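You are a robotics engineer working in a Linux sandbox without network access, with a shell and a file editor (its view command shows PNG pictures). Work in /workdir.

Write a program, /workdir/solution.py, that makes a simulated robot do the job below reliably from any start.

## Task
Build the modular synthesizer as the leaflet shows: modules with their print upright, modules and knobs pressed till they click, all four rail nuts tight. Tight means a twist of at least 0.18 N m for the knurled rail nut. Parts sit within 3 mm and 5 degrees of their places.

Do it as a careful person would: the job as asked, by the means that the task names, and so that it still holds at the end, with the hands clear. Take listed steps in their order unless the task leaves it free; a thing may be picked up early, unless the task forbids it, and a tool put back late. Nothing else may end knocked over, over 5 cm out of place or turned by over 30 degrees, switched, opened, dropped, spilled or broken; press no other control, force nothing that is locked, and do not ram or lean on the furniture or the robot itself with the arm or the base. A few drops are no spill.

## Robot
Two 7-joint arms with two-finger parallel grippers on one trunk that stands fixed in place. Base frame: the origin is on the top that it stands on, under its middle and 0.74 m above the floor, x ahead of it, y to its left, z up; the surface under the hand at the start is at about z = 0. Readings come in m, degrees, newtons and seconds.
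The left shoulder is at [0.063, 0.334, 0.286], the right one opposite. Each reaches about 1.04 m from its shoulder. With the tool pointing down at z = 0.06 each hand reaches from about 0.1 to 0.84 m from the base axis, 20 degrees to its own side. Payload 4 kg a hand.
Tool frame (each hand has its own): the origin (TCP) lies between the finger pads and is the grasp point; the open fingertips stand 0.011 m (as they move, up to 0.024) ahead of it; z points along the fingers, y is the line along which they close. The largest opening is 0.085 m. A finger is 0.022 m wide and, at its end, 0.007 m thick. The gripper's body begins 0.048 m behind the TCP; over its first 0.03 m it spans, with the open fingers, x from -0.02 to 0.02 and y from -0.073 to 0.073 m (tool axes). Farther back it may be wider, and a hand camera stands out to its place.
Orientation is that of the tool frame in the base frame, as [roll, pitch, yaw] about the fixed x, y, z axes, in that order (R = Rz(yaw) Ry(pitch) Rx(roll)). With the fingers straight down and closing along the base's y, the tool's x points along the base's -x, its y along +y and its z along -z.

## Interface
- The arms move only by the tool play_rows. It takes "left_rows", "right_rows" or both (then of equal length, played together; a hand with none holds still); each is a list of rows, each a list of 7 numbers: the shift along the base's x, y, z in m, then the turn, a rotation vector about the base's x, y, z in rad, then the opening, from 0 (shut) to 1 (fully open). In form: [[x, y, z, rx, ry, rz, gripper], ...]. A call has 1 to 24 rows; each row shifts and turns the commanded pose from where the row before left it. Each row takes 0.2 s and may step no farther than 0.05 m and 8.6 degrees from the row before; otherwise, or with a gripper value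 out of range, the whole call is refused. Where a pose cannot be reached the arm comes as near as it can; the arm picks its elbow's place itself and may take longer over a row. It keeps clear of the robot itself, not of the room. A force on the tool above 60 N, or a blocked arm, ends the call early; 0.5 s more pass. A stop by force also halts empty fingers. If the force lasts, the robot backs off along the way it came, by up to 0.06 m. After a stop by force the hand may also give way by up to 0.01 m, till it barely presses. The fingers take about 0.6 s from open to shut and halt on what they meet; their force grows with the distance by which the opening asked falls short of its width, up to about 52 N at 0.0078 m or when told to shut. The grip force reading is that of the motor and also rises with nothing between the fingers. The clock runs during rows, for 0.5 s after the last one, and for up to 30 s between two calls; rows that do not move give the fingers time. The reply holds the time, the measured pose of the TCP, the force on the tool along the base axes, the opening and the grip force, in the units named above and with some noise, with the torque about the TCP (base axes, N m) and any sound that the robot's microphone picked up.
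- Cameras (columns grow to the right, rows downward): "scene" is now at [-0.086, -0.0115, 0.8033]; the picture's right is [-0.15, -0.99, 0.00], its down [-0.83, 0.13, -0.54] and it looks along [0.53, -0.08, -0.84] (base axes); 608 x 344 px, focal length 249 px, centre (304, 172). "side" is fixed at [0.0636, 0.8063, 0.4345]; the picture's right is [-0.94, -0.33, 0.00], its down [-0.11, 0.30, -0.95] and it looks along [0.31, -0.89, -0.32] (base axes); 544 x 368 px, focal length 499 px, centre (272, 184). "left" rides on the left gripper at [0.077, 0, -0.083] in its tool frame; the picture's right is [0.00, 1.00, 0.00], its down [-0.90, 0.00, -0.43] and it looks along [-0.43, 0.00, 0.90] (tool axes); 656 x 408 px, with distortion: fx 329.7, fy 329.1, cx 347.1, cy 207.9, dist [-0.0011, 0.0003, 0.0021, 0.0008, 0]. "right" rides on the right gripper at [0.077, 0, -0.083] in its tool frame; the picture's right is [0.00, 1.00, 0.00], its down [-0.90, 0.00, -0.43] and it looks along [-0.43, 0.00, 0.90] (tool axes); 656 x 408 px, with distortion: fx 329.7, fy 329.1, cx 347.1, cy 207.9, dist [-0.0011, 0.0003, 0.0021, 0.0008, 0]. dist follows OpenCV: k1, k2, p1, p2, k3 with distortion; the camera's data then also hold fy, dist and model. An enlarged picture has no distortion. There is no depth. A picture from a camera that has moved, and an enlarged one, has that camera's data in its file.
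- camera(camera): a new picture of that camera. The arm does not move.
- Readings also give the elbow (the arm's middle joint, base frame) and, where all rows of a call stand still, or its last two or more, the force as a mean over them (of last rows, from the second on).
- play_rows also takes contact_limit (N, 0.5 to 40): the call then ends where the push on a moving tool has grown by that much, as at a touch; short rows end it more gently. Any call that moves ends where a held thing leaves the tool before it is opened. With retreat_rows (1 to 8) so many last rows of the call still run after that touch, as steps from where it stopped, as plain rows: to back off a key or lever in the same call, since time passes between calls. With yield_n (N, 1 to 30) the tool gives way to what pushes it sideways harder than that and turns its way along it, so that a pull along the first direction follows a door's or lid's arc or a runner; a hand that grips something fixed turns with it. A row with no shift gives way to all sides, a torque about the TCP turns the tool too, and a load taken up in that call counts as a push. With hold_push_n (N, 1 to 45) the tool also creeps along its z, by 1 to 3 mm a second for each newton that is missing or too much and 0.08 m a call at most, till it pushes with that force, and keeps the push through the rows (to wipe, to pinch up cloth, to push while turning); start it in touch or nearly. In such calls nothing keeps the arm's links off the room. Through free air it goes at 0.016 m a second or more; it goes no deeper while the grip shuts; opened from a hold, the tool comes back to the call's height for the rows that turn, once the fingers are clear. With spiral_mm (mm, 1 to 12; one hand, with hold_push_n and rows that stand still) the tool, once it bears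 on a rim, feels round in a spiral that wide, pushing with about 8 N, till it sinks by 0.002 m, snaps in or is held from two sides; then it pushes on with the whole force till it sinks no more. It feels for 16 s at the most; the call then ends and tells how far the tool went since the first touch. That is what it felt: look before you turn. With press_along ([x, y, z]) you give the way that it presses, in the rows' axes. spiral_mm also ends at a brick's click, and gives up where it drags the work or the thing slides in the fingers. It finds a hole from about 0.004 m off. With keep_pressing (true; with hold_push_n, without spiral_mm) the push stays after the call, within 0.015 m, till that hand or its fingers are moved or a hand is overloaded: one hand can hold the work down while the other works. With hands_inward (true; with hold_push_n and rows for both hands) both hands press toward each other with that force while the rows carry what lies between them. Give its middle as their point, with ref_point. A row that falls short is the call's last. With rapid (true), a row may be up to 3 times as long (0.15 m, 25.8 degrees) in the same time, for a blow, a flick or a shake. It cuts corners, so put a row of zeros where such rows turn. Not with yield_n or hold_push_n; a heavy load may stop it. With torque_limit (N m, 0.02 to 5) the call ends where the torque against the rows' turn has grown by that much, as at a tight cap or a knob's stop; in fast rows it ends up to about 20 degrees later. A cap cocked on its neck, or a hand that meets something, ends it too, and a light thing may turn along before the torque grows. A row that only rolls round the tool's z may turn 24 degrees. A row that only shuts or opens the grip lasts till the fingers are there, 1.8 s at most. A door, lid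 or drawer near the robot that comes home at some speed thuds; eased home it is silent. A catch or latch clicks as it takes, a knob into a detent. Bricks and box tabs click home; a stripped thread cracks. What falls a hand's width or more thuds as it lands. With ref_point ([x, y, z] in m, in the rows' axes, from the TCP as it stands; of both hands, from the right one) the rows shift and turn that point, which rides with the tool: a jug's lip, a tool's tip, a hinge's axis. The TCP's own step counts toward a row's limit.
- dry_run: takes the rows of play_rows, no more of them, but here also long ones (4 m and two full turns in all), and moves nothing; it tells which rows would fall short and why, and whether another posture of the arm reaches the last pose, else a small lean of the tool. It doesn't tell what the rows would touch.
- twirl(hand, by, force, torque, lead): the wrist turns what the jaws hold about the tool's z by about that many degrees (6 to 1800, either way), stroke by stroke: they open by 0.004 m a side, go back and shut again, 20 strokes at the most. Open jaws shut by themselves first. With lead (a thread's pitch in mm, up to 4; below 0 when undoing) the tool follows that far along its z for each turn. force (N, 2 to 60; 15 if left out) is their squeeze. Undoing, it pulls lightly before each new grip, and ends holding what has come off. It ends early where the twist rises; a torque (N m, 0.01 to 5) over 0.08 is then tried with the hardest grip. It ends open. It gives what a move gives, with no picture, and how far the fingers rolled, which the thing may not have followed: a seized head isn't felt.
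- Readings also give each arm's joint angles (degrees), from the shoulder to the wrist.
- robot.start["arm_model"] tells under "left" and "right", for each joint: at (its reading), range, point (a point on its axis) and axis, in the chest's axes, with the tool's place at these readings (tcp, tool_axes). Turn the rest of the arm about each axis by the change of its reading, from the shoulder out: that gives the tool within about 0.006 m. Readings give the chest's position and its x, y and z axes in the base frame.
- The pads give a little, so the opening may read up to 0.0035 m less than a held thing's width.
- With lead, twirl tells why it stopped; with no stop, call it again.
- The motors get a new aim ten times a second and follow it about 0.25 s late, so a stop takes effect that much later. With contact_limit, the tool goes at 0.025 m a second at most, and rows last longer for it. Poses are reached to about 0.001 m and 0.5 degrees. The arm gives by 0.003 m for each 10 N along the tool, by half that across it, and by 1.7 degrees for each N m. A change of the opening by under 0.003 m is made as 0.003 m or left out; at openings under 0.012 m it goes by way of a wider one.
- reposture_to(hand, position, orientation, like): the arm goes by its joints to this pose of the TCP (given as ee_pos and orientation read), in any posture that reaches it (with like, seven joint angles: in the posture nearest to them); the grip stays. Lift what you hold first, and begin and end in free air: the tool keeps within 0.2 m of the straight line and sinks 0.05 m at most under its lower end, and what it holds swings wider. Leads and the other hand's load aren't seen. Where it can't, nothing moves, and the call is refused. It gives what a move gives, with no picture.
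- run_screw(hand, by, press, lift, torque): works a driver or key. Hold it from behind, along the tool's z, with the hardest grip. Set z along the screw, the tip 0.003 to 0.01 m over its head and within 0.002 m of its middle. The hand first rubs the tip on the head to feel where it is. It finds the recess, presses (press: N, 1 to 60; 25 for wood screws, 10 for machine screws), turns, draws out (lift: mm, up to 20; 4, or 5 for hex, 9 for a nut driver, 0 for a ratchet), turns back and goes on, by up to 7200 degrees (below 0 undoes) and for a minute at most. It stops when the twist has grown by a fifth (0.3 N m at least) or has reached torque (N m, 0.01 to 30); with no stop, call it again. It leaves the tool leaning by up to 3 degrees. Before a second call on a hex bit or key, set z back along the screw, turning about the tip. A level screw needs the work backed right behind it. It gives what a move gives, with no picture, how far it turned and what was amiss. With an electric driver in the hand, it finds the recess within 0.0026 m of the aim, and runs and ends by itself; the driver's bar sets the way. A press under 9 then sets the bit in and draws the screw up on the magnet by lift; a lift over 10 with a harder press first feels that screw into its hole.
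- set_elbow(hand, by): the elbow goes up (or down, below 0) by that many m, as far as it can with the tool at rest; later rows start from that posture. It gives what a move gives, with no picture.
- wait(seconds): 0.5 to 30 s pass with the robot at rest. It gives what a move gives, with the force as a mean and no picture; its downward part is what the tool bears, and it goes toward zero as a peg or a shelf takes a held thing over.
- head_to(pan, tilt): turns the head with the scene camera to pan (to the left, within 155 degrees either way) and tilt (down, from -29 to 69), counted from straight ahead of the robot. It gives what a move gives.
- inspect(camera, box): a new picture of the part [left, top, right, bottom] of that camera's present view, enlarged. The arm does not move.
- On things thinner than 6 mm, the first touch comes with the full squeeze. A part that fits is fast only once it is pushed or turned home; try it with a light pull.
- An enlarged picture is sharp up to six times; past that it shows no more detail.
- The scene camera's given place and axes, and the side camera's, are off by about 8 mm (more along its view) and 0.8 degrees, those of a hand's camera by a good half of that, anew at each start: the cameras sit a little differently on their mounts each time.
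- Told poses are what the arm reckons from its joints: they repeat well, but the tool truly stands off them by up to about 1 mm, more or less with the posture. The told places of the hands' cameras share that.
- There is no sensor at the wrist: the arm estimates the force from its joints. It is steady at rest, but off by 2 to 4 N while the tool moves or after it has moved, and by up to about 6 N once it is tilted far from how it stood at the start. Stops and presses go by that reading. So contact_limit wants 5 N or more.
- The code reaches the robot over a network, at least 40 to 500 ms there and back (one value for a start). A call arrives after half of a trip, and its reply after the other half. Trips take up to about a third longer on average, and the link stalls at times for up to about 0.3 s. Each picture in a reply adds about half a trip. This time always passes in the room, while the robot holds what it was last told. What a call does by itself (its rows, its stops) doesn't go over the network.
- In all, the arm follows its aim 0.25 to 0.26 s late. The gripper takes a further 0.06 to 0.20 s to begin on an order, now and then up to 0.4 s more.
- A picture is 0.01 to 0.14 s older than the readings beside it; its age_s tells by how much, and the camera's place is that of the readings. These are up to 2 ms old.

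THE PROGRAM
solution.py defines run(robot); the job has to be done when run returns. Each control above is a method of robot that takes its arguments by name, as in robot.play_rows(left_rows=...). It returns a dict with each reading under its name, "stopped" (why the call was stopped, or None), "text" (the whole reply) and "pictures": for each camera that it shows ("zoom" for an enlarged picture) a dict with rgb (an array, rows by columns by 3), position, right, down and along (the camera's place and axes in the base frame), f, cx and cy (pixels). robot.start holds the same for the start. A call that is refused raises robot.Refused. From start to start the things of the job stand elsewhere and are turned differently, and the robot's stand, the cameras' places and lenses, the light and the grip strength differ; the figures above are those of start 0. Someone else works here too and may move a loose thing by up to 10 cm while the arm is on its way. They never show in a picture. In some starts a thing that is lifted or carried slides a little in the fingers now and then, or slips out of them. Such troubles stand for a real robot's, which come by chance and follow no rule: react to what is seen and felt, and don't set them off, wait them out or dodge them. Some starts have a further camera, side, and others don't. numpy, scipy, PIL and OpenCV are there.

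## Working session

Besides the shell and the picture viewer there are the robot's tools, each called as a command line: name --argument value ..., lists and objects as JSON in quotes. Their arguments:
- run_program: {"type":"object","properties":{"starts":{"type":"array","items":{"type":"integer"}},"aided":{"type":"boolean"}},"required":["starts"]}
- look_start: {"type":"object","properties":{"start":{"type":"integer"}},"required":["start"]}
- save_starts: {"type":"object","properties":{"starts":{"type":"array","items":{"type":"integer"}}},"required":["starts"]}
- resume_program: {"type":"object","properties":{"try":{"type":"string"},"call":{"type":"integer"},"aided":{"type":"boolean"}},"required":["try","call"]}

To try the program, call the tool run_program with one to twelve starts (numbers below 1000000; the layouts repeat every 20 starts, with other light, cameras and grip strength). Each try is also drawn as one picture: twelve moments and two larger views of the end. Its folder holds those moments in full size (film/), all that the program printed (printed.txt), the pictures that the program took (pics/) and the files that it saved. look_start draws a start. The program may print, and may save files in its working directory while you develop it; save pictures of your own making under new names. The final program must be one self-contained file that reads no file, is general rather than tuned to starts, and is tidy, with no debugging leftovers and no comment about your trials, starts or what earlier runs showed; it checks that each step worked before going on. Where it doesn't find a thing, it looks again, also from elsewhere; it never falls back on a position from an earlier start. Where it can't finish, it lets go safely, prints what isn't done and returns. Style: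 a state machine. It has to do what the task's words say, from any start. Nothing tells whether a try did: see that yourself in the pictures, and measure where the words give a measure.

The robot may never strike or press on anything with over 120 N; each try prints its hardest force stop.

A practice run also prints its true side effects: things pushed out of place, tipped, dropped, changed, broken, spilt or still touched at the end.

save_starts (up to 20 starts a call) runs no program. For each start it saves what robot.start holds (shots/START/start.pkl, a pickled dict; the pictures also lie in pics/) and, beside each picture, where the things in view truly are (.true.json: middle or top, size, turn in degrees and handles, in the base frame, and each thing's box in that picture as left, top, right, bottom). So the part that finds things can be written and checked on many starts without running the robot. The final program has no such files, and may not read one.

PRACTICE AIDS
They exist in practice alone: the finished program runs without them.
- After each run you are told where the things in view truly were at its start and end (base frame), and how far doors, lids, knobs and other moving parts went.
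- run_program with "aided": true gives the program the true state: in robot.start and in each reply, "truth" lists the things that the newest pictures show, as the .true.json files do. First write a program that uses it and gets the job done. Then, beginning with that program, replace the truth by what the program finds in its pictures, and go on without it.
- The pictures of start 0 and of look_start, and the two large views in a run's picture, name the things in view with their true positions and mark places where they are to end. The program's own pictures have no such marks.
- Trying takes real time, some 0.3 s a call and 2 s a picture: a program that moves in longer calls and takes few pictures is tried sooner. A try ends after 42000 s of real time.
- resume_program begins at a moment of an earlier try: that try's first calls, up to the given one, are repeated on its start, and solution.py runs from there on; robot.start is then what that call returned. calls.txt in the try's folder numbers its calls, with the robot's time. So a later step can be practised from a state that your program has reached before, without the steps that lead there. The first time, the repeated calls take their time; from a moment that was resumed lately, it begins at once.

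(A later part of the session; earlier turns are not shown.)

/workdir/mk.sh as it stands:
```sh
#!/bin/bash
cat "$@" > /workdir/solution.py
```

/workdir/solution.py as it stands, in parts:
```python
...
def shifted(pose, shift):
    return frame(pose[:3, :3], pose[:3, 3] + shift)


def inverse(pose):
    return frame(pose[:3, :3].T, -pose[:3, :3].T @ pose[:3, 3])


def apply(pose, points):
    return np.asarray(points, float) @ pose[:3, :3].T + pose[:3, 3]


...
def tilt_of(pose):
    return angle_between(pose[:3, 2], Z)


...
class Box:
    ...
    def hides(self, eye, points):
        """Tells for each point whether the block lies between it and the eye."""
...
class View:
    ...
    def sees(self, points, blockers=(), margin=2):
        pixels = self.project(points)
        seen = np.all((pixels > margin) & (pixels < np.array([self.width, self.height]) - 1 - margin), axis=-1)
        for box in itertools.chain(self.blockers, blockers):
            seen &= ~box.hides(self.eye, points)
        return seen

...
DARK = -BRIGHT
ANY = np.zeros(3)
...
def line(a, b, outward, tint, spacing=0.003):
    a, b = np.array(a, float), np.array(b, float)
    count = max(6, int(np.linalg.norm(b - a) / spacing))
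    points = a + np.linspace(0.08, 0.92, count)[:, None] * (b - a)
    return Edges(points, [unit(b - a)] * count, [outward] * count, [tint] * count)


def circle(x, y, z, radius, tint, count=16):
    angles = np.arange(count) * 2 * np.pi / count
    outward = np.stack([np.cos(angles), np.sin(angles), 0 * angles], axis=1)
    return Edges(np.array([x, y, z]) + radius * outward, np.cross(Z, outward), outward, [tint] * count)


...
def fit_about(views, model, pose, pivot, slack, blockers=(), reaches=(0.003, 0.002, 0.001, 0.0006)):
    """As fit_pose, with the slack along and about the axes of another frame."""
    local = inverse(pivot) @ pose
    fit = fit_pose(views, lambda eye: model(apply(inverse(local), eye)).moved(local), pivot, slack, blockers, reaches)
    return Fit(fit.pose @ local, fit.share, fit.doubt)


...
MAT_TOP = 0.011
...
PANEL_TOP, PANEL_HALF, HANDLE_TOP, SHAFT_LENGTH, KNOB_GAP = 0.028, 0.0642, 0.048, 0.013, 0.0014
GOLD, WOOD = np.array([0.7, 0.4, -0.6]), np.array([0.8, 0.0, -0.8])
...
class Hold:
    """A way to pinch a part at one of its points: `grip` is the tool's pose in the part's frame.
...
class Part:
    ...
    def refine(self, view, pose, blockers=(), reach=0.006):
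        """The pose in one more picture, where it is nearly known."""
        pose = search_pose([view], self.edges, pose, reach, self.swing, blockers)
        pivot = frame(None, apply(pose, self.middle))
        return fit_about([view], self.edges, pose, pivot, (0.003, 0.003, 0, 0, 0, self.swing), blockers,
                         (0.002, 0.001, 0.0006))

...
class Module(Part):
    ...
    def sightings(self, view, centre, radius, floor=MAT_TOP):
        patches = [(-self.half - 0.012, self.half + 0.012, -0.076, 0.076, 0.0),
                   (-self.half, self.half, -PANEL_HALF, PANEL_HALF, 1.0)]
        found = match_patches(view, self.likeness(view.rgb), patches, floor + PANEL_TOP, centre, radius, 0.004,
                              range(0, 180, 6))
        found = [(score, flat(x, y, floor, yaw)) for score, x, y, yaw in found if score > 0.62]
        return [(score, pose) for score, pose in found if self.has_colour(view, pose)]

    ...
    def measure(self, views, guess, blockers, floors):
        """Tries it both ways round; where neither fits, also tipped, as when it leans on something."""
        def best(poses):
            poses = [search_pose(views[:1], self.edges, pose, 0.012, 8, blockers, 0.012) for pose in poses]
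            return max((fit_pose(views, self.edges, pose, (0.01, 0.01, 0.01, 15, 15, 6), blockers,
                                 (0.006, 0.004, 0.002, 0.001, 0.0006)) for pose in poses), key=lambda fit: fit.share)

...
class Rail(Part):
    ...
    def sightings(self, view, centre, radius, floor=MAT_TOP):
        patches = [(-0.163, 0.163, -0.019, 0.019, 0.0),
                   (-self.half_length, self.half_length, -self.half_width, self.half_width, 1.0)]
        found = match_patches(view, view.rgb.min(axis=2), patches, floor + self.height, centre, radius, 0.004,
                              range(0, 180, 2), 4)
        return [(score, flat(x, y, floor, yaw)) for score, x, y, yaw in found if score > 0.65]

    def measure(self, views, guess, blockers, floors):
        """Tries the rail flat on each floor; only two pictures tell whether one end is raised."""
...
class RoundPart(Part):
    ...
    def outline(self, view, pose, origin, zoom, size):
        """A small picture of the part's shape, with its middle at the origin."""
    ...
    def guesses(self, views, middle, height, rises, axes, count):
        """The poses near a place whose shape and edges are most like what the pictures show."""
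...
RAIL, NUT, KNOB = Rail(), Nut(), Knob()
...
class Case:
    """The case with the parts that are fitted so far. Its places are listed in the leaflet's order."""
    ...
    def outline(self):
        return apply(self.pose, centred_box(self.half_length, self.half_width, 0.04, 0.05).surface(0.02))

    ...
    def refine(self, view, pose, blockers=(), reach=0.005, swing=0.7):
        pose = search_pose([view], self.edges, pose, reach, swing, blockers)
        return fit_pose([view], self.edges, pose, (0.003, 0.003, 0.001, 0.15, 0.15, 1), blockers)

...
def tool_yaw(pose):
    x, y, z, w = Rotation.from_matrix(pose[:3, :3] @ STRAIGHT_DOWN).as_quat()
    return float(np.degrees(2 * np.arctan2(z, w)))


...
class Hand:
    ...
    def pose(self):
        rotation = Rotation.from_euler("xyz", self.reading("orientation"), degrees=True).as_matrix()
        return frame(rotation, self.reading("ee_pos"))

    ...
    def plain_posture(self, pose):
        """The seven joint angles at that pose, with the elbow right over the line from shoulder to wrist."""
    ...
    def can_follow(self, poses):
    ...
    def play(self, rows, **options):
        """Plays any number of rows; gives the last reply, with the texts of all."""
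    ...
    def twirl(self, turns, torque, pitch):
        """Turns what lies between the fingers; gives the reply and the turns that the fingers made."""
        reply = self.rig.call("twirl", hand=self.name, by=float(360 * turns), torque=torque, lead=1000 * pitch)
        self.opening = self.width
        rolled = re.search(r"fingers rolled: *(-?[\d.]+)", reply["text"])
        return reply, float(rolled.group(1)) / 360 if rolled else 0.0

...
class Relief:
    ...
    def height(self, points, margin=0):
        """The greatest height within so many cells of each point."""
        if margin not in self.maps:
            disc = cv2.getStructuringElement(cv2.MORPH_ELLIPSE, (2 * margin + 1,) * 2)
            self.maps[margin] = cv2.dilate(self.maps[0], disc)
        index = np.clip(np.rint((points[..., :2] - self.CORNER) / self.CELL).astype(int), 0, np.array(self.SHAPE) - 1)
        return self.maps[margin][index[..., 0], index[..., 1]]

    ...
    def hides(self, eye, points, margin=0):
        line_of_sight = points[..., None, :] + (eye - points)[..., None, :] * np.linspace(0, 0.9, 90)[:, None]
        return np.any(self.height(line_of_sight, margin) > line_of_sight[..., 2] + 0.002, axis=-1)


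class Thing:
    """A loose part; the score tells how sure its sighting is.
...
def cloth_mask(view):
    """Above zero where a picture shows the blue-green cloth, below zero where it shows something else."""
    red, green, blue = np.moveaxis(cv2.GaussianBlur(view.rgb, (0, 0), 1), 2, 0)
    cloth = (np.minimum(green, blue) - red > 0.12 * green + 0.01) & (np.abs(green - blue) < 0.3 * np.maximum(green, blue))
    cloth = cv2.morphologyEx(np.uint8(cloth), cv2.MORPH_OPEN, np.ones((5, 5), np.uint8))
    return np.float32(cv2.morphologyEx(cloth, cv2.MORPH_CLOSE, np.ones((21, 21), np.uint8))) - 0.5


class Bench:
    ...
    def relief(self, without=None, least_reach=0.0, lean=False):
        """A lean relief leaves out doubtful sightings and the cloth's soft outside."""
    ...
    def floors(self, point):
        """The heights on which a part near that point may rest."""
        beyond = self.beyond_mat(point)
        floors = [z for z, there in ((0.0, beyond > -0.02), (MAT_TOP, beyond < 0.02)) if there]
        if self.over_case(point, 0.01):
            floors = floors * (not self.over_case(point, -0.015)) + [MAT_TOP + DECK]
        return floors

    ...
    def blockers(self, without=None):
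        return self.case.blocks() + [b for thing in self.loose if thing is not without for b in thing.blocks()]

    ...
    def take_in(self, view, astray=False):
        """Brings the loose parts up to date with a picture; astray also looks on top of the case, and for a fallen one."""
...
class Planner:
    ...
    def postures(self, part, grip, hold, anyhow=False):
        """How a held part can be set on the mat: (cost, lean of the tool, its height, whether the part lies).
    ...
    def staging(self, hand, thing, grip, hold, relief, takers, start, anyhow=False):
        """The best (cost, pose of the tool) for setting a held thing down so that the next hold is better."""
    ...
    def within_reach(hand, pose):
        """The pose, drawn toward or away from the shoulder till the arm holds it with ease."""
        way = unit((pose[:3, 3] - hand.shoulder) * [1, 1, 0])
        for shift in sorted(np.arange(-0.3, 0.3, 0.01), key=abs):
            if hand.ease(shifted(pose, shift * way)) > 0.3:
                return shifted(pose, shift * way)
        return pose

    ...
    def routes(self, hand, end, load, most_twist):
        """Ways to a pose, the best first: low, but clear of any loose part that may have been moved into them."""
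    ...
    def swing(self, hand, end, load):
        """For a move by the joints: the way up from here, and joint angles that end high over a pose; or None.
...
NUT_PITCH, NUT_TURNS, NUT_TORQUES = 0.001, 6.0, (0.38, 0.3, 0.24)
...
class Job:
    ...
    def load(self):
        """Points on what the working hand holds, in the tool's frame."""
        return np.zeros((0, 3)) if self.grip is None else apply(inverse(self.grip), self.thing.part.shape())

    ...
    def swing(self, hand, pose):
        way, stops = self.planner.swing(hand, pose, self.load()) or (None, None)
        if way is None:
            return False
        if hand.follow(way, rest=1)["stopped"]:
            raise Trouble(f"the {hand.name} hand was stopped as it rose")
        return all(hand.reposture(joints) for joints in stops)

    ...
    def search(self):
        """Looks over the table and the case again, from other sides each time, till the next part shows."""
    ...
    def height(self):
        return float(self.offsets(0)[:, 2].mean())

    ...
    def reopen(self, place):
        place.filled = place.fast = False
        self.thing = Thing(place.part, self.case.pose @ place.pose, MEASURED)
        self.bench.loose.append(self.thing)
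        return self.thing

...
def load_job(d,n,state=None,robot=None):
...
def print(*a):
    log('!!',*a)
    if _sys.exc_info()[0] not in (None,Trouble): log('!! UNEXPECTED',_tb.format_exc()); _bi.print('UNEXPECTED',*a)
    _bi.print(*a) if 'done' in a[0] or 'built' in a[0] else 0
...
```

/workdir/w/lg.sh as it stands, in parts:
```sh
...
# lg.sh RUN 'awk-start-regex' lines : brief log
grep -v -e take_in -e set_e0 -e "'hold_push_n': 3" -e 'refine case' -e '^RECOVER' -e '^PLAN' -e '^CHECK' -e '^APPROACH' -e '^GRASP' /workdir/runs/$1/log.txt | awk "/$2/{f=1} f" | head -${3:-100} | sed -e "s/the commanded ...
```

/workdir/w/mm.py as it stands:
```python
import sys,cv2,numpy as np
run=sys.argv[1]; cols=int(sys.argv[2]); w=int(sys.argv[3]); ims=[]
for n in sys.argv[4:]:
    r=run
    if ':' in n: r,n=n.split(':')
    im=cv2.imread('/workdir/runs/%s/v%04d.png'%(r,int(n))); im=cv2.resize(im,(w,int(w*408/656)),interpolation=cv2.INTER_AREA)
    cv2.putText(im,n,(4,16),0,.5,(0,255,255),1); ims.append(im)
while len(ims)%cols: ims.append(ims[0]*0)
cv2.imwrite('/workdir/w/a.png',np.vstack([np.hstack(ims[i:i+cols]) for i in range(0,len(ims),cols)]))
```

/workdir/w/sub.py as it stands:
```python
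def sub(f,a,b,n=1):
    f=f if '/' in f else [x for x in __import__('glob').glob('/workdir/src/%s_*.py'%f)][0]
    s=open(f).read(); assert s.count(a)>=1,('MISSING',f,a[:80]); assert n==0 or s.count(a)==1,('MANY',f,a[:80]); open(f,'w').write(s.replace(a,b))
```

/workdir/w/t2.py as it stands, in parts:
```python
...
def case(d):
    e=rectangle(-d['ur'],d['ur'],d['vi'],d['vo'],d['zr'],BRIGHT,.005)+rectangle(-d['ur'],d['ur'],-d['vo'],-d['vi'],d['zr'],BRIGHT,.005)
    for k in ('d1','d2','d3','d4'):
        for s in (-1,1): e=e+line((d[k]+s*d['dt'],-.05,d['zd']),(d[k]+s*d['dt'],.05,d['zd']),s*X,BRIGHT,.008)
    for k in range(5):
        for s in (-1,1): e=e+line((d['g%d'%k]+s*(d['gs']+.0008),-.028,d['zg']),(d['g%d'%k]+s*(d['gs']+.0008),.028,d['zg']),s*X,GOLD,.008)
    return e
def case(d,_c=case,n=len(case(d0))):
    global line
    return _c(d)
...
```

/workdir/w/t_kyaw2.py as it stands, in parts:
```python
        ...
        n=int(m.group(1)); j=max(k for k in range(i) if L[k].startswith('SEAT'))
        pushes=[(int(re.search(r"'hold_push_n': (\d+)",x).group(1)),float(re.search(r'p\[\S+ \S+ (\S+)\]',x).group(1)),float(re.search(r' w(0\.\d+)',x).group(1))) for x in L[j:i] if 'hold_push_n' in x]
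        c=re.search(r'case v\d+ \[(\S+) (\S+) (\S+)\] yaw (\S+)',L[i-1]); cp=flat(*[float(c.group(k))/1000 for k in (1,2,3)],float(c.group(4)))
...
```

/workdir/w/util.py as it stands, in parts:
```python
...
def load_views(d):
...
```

```bash
cd /workdir; show(){ sed -n "$2,$3p" runs/$1/log.txt | grep -v -e set_e -e take_in | sed -e "s/the commanded pose is now the measured one//" -e "s/'hold_push_n'/push/" -e "s/'contact_limit'/lim/" -e 's/ real [0-9]*//' -e 's/stopped in row//' | cut -c1-200; }; show 029_start110 262 270; show 029_start110 288 312; echo; show 029_start88 172 182; show 029_start88 199 216; python w/mm.py 029_start110 3 500 455 472 483 029_start88:331 029_start88:342 029_start88:343
```

```text
    measure v[455] rail nut [469.2 -137.8 15.1] yaw 151.99 tilt 2.95 share 0.95 
PLAN [455 t731] 
    grasp right cost 0.3 direct True lean 0 yaw 72 
APPROACH [455 t731] 
    refine v459 moved [-0.8 -1.5 -0.0] yaw 0.00 share 0.72 
GRASP [459 t738] 
   [465 t748.7] r play_8 {lim: 10} p[467.9 -139.2 42.1] o[-177.0, -0.2, -108.0] F[-1.8, 1.0, 0.9] w0.0345  
ALIGN [468 t753] 
RECOVER [488 t804] 
STAGE [489 t806] 
    in_hand v490 [0.1 0.0 0.0][ 0. -0.  0.] 
    in_hand v493 [0.0 0.0 0.0][ 0. -0.  0.] 
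   [494 t813.6] r play_9 {lim: 11} p[409.0 -80.4 42.1] o[179.9, -0.4, 0.0] F[-2.7, -0.3, 9.0] w0.0252  
FIND [496 t817] rail nut [409.8 -80.2 22.4]
    measure v[501] rail nut [406.7 -81.0 11.0] yaw 0.00 tilt 0.00 share 0.85 
PLAN [501 t821] 
    grasp right cost 0.3 direct True lean 0 yaw 180 
APPROACH [501 t821] 
    refine v505 moved [-0.4 0.0 0.0] yaw -0.00 share 0.75 
GRASP [505 t829] 
   [508 t834.3] r play_8 {lim: 10} p[406.4 -80.6 37.7] o[-179.9, 0.2, 0.1] F[-1.4, 1.8, 0.9] w0.0348  
ALIGN [511 t839] 
    in_hand v514 [0.4 -0.2 0.0][-0. -0.  0.] 
    refine case v515 [298.6 111.2 10.9] yaw 85.14 tilt 0.64 moved [-2.5 -0.4 0.2] yaw -0.69 share 0.82 doubt 0.17 
    in_hand v518 [0.1 -0.0 0.0][ 0. -0.  0.] 
    refine case v519 [298.5 111.1 11.0] yaw 85.14 tilt 0.69 moved [-0.1 -0.1 0.1] yaw 0.00 share 0.80 doubt 0.17 
SEAT [519 t844] lower left rail nut offsets [0.2 0.4 -0.0]
   [521 t848.3] r play_7 {lim: 6} p[347.3 -33.9 100.8] o[179.4, 0.8, -5.0] F[-0.2, 3.4, 1.3] w0.0252  5 (right hand): TOUCH 
   [522 t851.4] r play_12 {push: 7} p[347.3 -33.9 100.8] o[179.3, 0.7, -5.0] F[-1.2, 2.4, 5.6] w0.0252  
RELEASE [522 t851] offsets [-0.2 0.2 5.2]
   [523 t852.9] r play_4 {push: 3} p[347.3 -33.9 100.8] o[179.3, 0.7, -5.0] F[-0.8, 2.8, 3.8] w0.0252  
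TIGHTEN [524 t854] 

    shows_fitted v309 output module True [-0.0 -0.1 -0.0][-0.    0.   -0.04] share 0.92 
CHOOSE [309 t457] r elbow 0.69 j[ 40  15   0 123  -2  39  50]
FIND [309 t457] clamp rail [475.6 0.4 22.0]
    measure v[315] clamp rail [475.2 -2.1 11.0] yaw 90.43 tilt 0.00 share 1.00 
PLAN [315 t464] 
    grasp right cost 0.7 direct True lean -0 yaw -90 
APPROACH [315 t464] 
    refine v319 moved [-0.3 0.0 -0.0] yaw 0.11 share 0.98 
GRASP [319 t471] 
RECOVER [346 t510] 
ALIGN [347 t511] 
    in_hand v350 [-0.1 -0.2 0.2][ 0.   -4.05  0.03] 
    refine case v351 [299.7 -2.3 11.0] yaw -90.42 tilt 0.37 moved [-0.1 -0.1 -0.5] yaw 0.04 share 0.95 doubt 0.16 
    in_hand v354 [-0.0 -0.0 -0.0][-0. -0.  0.] 
    refine case v355 [299.3 -2.3 11.4] yaw -90.39 tilt 0.48 moved [-0.4 0.1 0.4] yaw 0.03 share 0.98 doubt 0.18 
SEAT [355 t516] lower rail offsets [1.1 0.6 -1.3 0.5 0.6 -0.7]
   [359 t523.1] r play_11 {lim: 6} p[240.0 71.3 84.0] o[-179.4, -3.9, 89.8] F[-1.2, -0.2, -0.9] w0.0148  
   [360 t526.0] r play_12 {push: 7} p[240.1 72.0 83.3] o[-179.5, -3.9, 89.8] F[-1.4, 0.3, 6.3] w0.0148  
RELEASE [360 t526] offsets [0.9 0.5 -2.0 0.1 0.5 -1.9]
   [361 t527.4] r play_4 {push: 3} p[239.9 71.2 83.2] o[-179.4, -4.0, 89.8] F[-1.3, 1.5, -0.9] w0.0148  
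CHECK [362 t529] 
    refine case v364 [299.7 -2.1 11.0] yaw -90.37 tilt 0.49 moved [0.4 0.1 -0.5] yaw 0.02 share 0.99 doubt 0.11 
    shows_fitted v365 lower rail True [0.3 -0.3 0.0][-0.    0.    0.02] share 1.00 
CHOOSE [365 t531] r elbow 0.66 j[ 58  27  -8 105   2  44  22]
FIND [365 t531] clamp rail [423.6 -1.8 22.0]
    measure v[370] clamp rail [425.0 -2.1 11.0] yaw 89.05 tilt 0.00 share 1.00 
```

View /workdir/w/a.png

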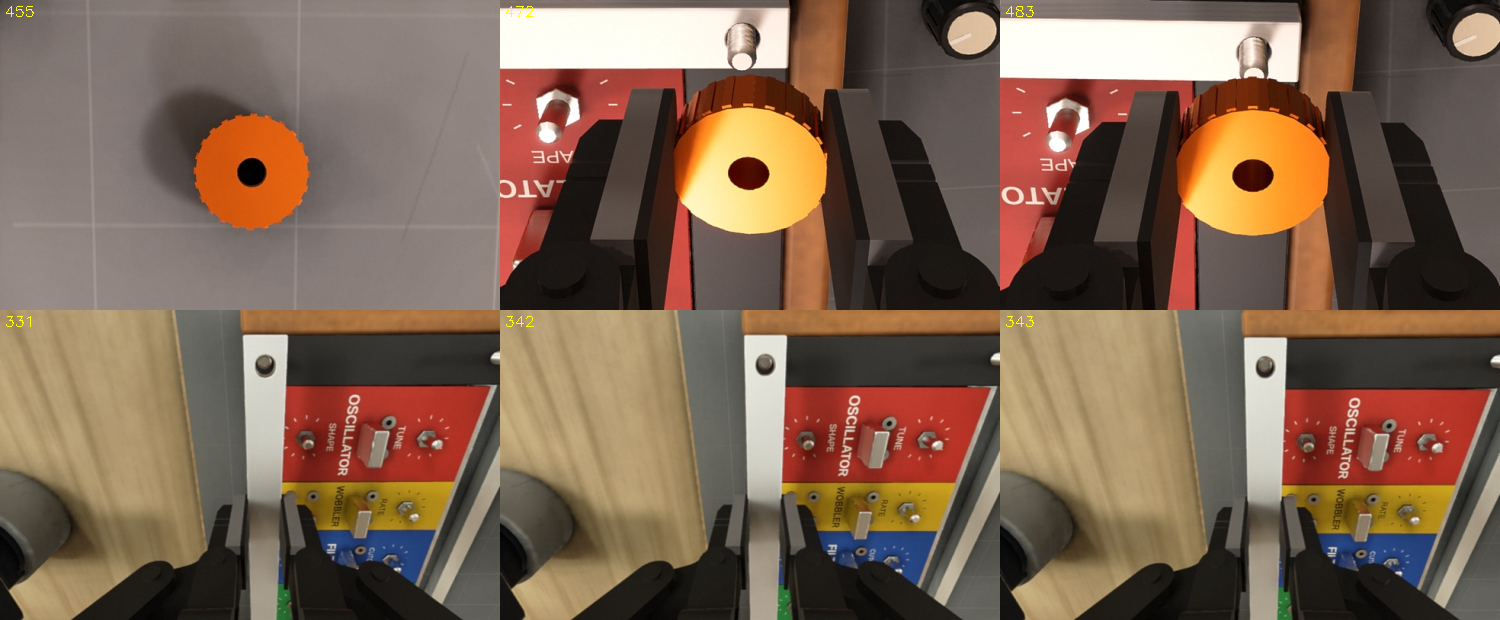

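```bash
cd /workdir; cat > w/e.py <<'E'
from sub import sub
sub('c','''        if tilt_of(fit.pose) > 3 or abs(rise) > 0.003:''','''        if tilt_of(fit.pose) > 3 or abs(rise) > 0.005:''')
E
cd w && python e.py; cd ..; cat > w/t_rest.py <<'E'
exec(open('w/util.py').read())
job,st,n=load_job('runs/029_start110',450,'FIND'); V=load_views('runs/029_start110'); th=job.thing
f=NUT.measure([V[455]],th.pose,job.bench.blockers(th),job.bench.floors(th.middle)); print(f.pose[:3,3],tilt_of(f.pose),f.share)
E
python w/t_rest.py; grep -h 'measure v' runs/02[389]_*/log.txt | python -c "
import sys,re
for l in sys.stdin:
    m=re.search(r'\] ([a-z ]+) \[(\S+) (\S+) (\S+)\] yaw \S+ tilt (\S+) share (\S+)',l)
    z,t=float(m[4]),float(m[5])
    if t<6 and min(abs(z-f) for f in (0,11,57.5))>0.2: print(l.strip()[:110])
"; ./mk.sh src/[a-z]_*.py; python - <<'E'
import ast,collections,re
s=open('/workdir/solution.py').read(); t=ast.parse(s)
words=collections.Counter(re.findall(r'[A-Za-z_]\w*',s))
names=set()
for n in ast.walk(t):
    if isinstance(n,(ast.FunctionDef,ast.ClassDef)): names.add(n.name)
    if isinstance(n,ast.Name) and isinstance(n.ctx,ast.Store): names.add(n.id)
    if isinstance(n,ast.Attribute) and isinstance(n.ctx,ast.Store): names.add(n.attr)
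    if isinstance(n,ast.alias): names.add(n.asname or n.name)
print('once:',[n for n in sorted(names) if words[n]<2])
for f in ast.walk(t):
    if isinstance(f,ast.FunctionDef):
        st={n.id for n in ast.walk(f) if isinstance(n,ast.Name) and isinstance(n.ctx,ast.Store)}|{a.arg for a in f.args.args}
        ld={n.id for n in ast.walk(f) if isinstance(n,ast.Name) and isinstance(n.ctx,ast.Load)}
        u=st-ld-{'_','self','cls'}
        if u: print(f.name,u)
print(len(s.splitlines()),max(map(len,s.splitlines())),[i+1 for i,l in enumerate(s.splitlines()) if len(l)>125])
print([l.strip() for l in s.splitlines() if '#' in l and '-----' not in l]); print([l.strip() for l in s.splitlines() if 'print(' in l or 'open(' in l.replace('reopen(','')])
E
```

```text
[ 0.4684 -0.1375  0.011 ] 0.0 0.8076923076923077
measure v[286] output module [171.4 211.0 -4.0] yaw 12.00 tilt 0.00 share 0.00
measure v[290] output module [182.6 219.7 12.0] yaw 18.00 tilt 0.00 share 0.00
measure v[380] output module [200.8 -601.0 15.5] yaw -0.11 tilt 2.62 share 0.09
measure v[433] output module [175.7 210.5 8.0] yaw 12.00 tilt 0.00 share 0.00
measure v[437] output module [188.1 222.1 12.0] yaw 19.00 tilt 0.00 share 0.00
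measure v[467] output module [185.9 222.2 12.0] yaw 18.00 tilt 0.00 share 0.00
measure v[354] rail nut [432.5 -379.9 12.1] yaw 0.10 tilt 5.14 share 0.84
measure v[364] rail nut [521.0 -499.9 12.9] yaw 0.01 tilt 4.41 share 0.91
measure v[455] rail nut [469.2 -137.8 15.1] yaw 151.99 tilt 2.95 share 0.95
measure v[445] rail nut [576.0 -478.3 13.4] yaw 47.56 tilt 5.83 share 0.91
once: ['__add__', '__getitem__', '__len__', 'align', 'approach', 'calibrate', 'check', 'choose', 'find', 'locate', 'press', 'recover', 'release', 'stage', 'survey', 'tighten']
tool_yaw {'x', 'y'}
mat_edges {'eye'}
leaflet_edges {'eye'}
surface {'spacing'}
in_doubt {'fit'}
fallen {'view', 'radius', 'centre'}
holds {'tight'}
holds {'pose'}
shades {'pose', 'view'}
measure {'blockers'}
2551 132 [348, 529, 786, 1357, 1677, 1793]
['level[::2] += 0.01  # a blank stretch would match any pattern', "# Each part's frame lies in the middle of its underside. For the case, the modules and the rails x runs", "# along the row of modules; y points to the top of the print, and on a knob it is the pointer's way.", '# what the arm can reach', '# moves', '# the camera', '# fitting and setting down', '# looking and moving', 'except Exception as trouble:  # whatever went wrong, the hand has to be got clear', '# moving', '# getting to know the table', '# taking a part', '# fitting it', '# when something went wrong']
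['print(f"{state.name.lower()}: {trouble}")', 'print(f"leave: {trouble}")', 'print("Not done: " + ", ".join(missing) if missing else "The synthesizer is built.")']
```

```bash
cd /workdir; awk 'length>120{print FILENAME":"FNR": "$0}' src/*.py
```

```text
src/a_geom.py:138:         return apply(self.pose, [(self.high[0] * np.cos(a), self.high[0] * np.sin(a), z) for a in angles for z in heights])
src/b_view.py:205:         support = support / max(count, 1) - 0.02 * np.hypot(*guesses.T[:2]) / reach - 0.01 * np.abs(guesses[:, 2]) / (swing + 1e-6)
src/c_parts.py:93:             fit = fit_about([view], self.edges, start @ inverse(pivot) @ pose, start, (0.003, 0.0003, 0.003, 0, 6, self.play[5]))
src/c_parts.py:135:             edges += circle(x, y, PANEL_TOP + 0.0015, 0.00145, DARK, 12) + circle(x, y, PANEL_TOP + 0.001, 0.004, ANY, 10)
src/c_parts.py:192:                 sightings.append((score, max((self.refine(view, pose) for pose in poses), key=lambda fit: fit.share).pose))
src/c_parts.py:350:             holds += [Hold(point, closing, np.ptp(extent), 0.008, 0.005, lean, across, 5 + 120 * abs(across), down=-pose[2, :3])
src/c_parts.py:395:             scores = np.mean([(cv2.matchTemplate(crop, self.outline(view, pose, origin, zoom, size), cv2.TM_CCOEFF_NORMED)
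src/c_parts.py:523:                                                for k in (-1, 0, 1)], axis=(0, 1)) + 0.02) for aside in (-0.0012, 0, 0.0012))
src/c_parts.py:574:             self.own_edges += line((side * 0.1525, -0.055, 0.0457), (side * 0.1525, 0.055, 0.0457), -side * X, WOOD, 0.005)
src/d_hand.py:278:             if np.linalg.norm(miss[:3, 3]) < tolerance and np.degrees(Rotation.from_matrix(miss[:3, :3]).magnitude()) < angle:
src/d_hand.py:303:         """Goes by the joints to those angles, in stretches that each stay near a straight line; tells if it got there."""
src/e_bench.py:85:     cloth = (np.minimum(green, blue) - red > 0.12 * green + 0.01) & (np.abs(green - blue) < 0.3 * np.maximum(green, blue))
src/e_bench.py:102:         """Sets the mat, the leaflet behind it, the next table on its left, the cloth and the clothes rack on its right."""
src/e_bench.py:195:         """Brings the loose parts up to date with a picture; astray also looks on top of the case, and for a fallen one."""
src/e_bench.py:220:         found = [Thing(part, pose, 0.8 * score) for score, pose in part.sightings(view, self.case.pose[:2, 3], 0.18, floor)]
src/e_bench.py:243:             if view.sees(thing.middle + circle(0, 0, 0, 0.03, ANY, 8).points).all() and not screen.hides(view.eye, thing.middle, 4):
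src/f_plan.py:112:             detours += sum(cost * (relief.height(spots, margin) > MAT_TOP + 0.001) for margin, cost in ((18, 1.5), (26, 0.5)))
src/f_plan.py:175:             bounds = [(cost + more + min([np.inf] + [p[0] for p in self.postures(part, hold.grip, hold)]), cost, hand, hold)
src/f_plan.py:282:             high = [shifted(pose, Z * max(0.0, clearance - apply(pose, shape)[:, 2].min())) for pose in (hand.pose, end)]
src/f_plan.py:283:             way, goal = [high[0], self.within_reach(hand, high[0])], hand.plain_posture(self.within_reach(hand, high[1]))
src/h_job.py:68:         way = next((way for way in self.planner.routes(hand, pose, self.load(), most_twist) if hand.can_follow(way)), None)
src/h_job.py:236:         """The chosen part's fit and its pictures; where one leaves doubt, a second is taken from a side that shows it."""
src/h_job.py:335:         _, tool = self.planner.staging(hand, self.thing, self.grip, self.hold, relief, [], hand.pose[:3, 3], anyhow=True)
src/h_job.py:450:         reply, turns = hand.twirl(np.clip(NUT_TURNS + 1 - place.turns, 1, 5), torque, NUT_PITCH * (place.turns < NUT_TURNS))
```

```bash
cd /workdir; cp -r src bak/src8b; cat > w/e.py <<'E'
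from sub import sub
sub('a','''        return apply(self.pose, [(self.high[0] * np.cos(a), self.high[0] * np.sin(a), z) for a in angles for z in heights])''',
'''        radius = self.high[0]
        return apply(self.pose, [(radius * np.cos(a), radius * np.sin(a), z) for a in angles for z in heights])''')
sub('b','''        support = support / max(count, 1) - 0.02 * np.hypot(*guesses.T[:2]) / reach - 0.01 * np.abs(guesses[:, 2]) / (swing + 1e-6)''',
'''        support = (support / max(count, 1) - 0.02 * np.hypot(*guesses.T[:2]) / reach
                   - 0.01 * np.abs(guesses[:, 2]) / (swing + 1e-6))''')
sub('c','''            fit = fit_about([view], self.edges, start @ inverse(pivot) @ pose, start, (0.003, 0.0003, 0.003, 0, 6, self.play[5]))''',
'''            fit = fit_about([view], self.edges, start @ inverse(pivot) @ pose, start,
                            (0.003, 0.0003, 0.003, 0, 6, self.play[5]))''')
sub('c','''            edges += circle(x, y, PANEL_TOP + 0.0015, 0.00145, DARK, 12) + circle(x, y, PANEL_TOP + 0.001, 0.004, ANY, 10)''',
'''            edges += circle(x, y, PANEL_TOP + 0.0015, 0.00145, DARK, 12)
            edges += circle(x, y, PANEL_TOP + 0.001, 0.004, ANY, 10)''')
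sub('c','''                sightings.append((score, max((self.refine(view, pose) for pose in poses), key=lambda fit: fit.share).pose))''',
'''                best = max((self.refine(view, pose) for pose in poses), key=lambda fit: fit.share)
                sightings.append((score, best.pose))''')
sub('c','''            holds += [Hold(point, closing, np.ptp(extent), 0.008, 0.005, lean, across, 5 + 120 * abs(across), down=-pose[2, :3])
''','''            holds += [Hold(point, closing, np.ptp(extent), 0.008, 0.005, lean, across, 5 + 120 * abs(across),
                           down=-pose[2, :3])
''')
sub('c','''            scores = np.mean([(cv2.matchTemplate(crop, self.outline(view, pose, origin, zoom, size), cv2.TM_CCOEFF_NORMED)
''','''            scores = np.mean([(cv2.matchTemplate(crop, self.outline(view, pose, origin, zoom, size),
                                                 cv2.TM_CCOEFF_NORMED)
''')
sub('c','''                                               for k in (-1, 0, 1)], axis=(0, 1)) + 0.02) for aside in (-0.0012, 0, 0.0012))''',
'''                                               for k in (-1, 0, 1)], axis=(0, 1)) + 0.02)
                               for aside in (-0.0012, 0, 0.0012))''')
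sub('c','''            self.own_edges += line((side * 0.1525, -0.055, 0.0457), (side * 0.1525, 0.055, 0.0457), -side * X, WOOD, 0.005)''',
'''            cheek = side * 0.1525
            self.own_edges += line((cheek, -0.055, 0.0457), (cheek, 0.055, 0.0457), -side * X, WOOD, 0.005)''')
sub('d','''    x, y, z, w = Rotation''','''    *_, z, w = Rotation''')
sub('d','''            if np.linalg.norm(miss[:3, 3]) < tolerance and np.degrees(Rotation.from_matrix(miss[:3, :3]).magnitude()) < angle:''',
'''            turned = np.degrees(Rotation.from_matrix(miss[:3, :3]).magnitude())
            if np.linalg.norm(miss[:3, 3]) < tolerance and turned < angle:''')
sub('d','''Goes by the joints to those angles, in stretches that each stay near a straight line; tells if it got there.''','''Goes by the joints to those angles, in stretches that stay near a straight line; tells if it got there.''')
sub('e','''    cloth = (np.minimum(green, blue) - red > 0.12 * green + 0.01) & (np.abs(green - blue) < 0.3 * np.maximum(green, blue))''',
'''    cloth = np.minimum(green, blue) - red > 0.12 * green + 0.01
    cloth &= np.abs(green - blue) < 0.3 * np.maximum(green, blue)''')
sub('e','''Sets the mat, the leaflet behind it, the next table on its left, the cloth and the clothes rack on its right.''','''Sets the mat, the leaflet behind it, the cloth, and the furniture at both ends of the table.''')
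sub('e','''Brings the loose parts up to date with a picture; astray also looks on top of the case, and for a fallen one.''','''Brings the loose parts up to date with a picture; astray also looks on the case, and for a fallen one.''')
sub('e','''        found = [Thing(part, pose, 0.8 * score) for score, pose in part.sightings(view, self.case.pose[:2, 3], 0.18, floor)]''',
'''        sightings = part.sightings(view, self.case.pose[:2, 3], 0.18, floor)
        found = [Thing(part, pose, 0.8 * score) for score, pose in sightings]''')
sub('e','''            if view.sees(thing.middle + circle(0, 0, 0, 0.03, ANY, 8).points).all() and not screen.hides(view.eye, thing.middle, 4):''',
'''            around = thing.middle + circle(0, 0, 0, 0.03, ANY, 8).points
            if view.sees(around).all() and not screen.hides(view.eye, thing.middle, 4):''')
sub('f','''            detours += sum(cost * (relief.height(spots, margin) > MAT_TOP + 0.001) for margin, cost in ((18, 1.5), (26, 0.5)))''',
'''            detours += sum(cost * (relief.height(spots, margin) > MAT_TOP + 0.001)
                           for margin, cost in ((18, 1.5), (26, 0.5)))''')
sub('f','''            bounds = [(cost + more + min([np.inf] + [p[0] for p in self.postures(part, hold.grip, hold)]), cost, hand, hold)
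                      for cost''','''            bounds = [(cost + more + min([np.inf] + [p[0] for p in self.postures(part, hold.grip, hold)]),
                       cost, hand, hold) for cost''')
sub('f','''            high = [shifted(pose, Z * max(0.0, clearance - apply(pose, shape)[:, 2].min())) for pose in (hand.pose, end)]
            way, goal = [high[0], self.within_reach(hand, high[0])], hand.plain_posture(self.within_reach(hand, high[1]))
''','''            here, there = (shifted(pose, Z * max(0.0, clearance - apply(pose, shape)[:, 2].min()))
                           for pose in (hand.pose, end))
            way, goal = [here, self.within_reach(hand, here)], hand.plain_posture(self.within_reach(hand, there))
''')
sub('h','''        way = next((way for way in self.planner.routes(hand, pose, self.load(), most_twist) if hand.can_follow(way)), None)''',
'''        way = next(filter(hand.can_follow, self.planner.routes(hand, pose, self.load(), most_twist)), None)''')
sub('h','''The chosen part's fit and its pictures; where one leaves doubt, a second is taken from a side that shows it.''','''The chosen part's fit and its pictures; where one leaves doubt, a second is taken from the side.''')
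sub('h','''        _, tool = self.planner.staging(hand, self.thing, self.grip, self.hold, relief, [], hand.pose[:3, 3], anyhow=True)''',
'''        _, tool = self.planner.staging(hand, self.thing, self.grip, self.hold, relief, [], hand.pose[:3, 3],
                                       anyhow=True)''')
sub('h','''        reply, turns = hand.twirl(np.clip(NUT_TURNS + 1 - place.turns, 1, 5), torque, NUT_PITCH * (place.turns < NUT_TURNS))''',
'''        lead = NUT_PITCH if place.turns < NUT_TURNS else 0.0
        reply, turns = hand.twirl(np.clip(NUT_TURNS + 1 - place.turns, 1, 5), torque, lead)''')
E
cd w && python e.py; cd ..; awk 'length>120{print FILENAME":"FNR": "$0}' src/*.py; diff -r bak/src8b src | grep -c '^[<>]'; ./mk.sh src/[a-z]_*.py; python -m py_compile solution.py && rm -rf __pycache__; python w/t_rest.py; python w/t_flip.py 2>&1 | head -8; python - <<'E'
exec(open('w/util.py').read())
job,st,n=load_job('runs/029_start110',450,'FIND'); V=load_views('runs/029_start110')
job.bench.take_in(V[454] if 454 in V else V[455],astray=True); print([(t.part.name,round(t.score,1)) for t in job.bench.loose])
print(cloth_mask(V[455]).mean(), job.planner.swing(job.hand,job.hand.rest,np.zeros((0,3))) is not None, len(Case().own_edges))
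E
cp -r src bak/src9; cp solution.py bak/final9.py; grep -n -i 'start [0-9]\|trial\|debug\|pickle\|truth\|workdir' solution.py
```

```text
69
[ 0.4684 -0.1375  0.011 ] 0.0 0.8076923076923077
rail nut [ 0.4405 -0.5261  0.011 ] 0.0
rail nut (0.441, -0.527)
   tilt 180 right cost 32.0 False lean -36 holdlean 144 rough False 8s
      set down lean 54 tilt 90 at [ 0.4845 -0.5242  0.0236]
   tilt 90 right cost 14.1 False lean -12 holdlean 78 rough False 1s
      set down lean 60 tilt 18 at [ 0.5214 -0.5085  0.013 ]
   tilt 0 right cost 1.8 True lean -0 holdlean 0 rough False 1s
rail nut (0.3, -0.35)
[('knob', 1.0), ('knob', 1.0), ('knob', 1.0), ('knob', 0.9), ('knob', 0.8), ('knob', 0.5), ('rail nut', 1.0), ('rail nut', 0.9), ('rail nut', 0.9), ('rail nut', 0.6), ('knob', 0.3), ('knob', 0.7), ('knob', 0.6), ('rail nut', 1.0)]
-0.5 True 490
```

```bash
cd /workdir && cmp solution.py bak/final9.py && wc -l solution.py && python -m py_compile solution.py && echo ok && ls runs | tail -3
```

```text
2568 solution.py
ok
029_start95
029_start96
029_start98
```

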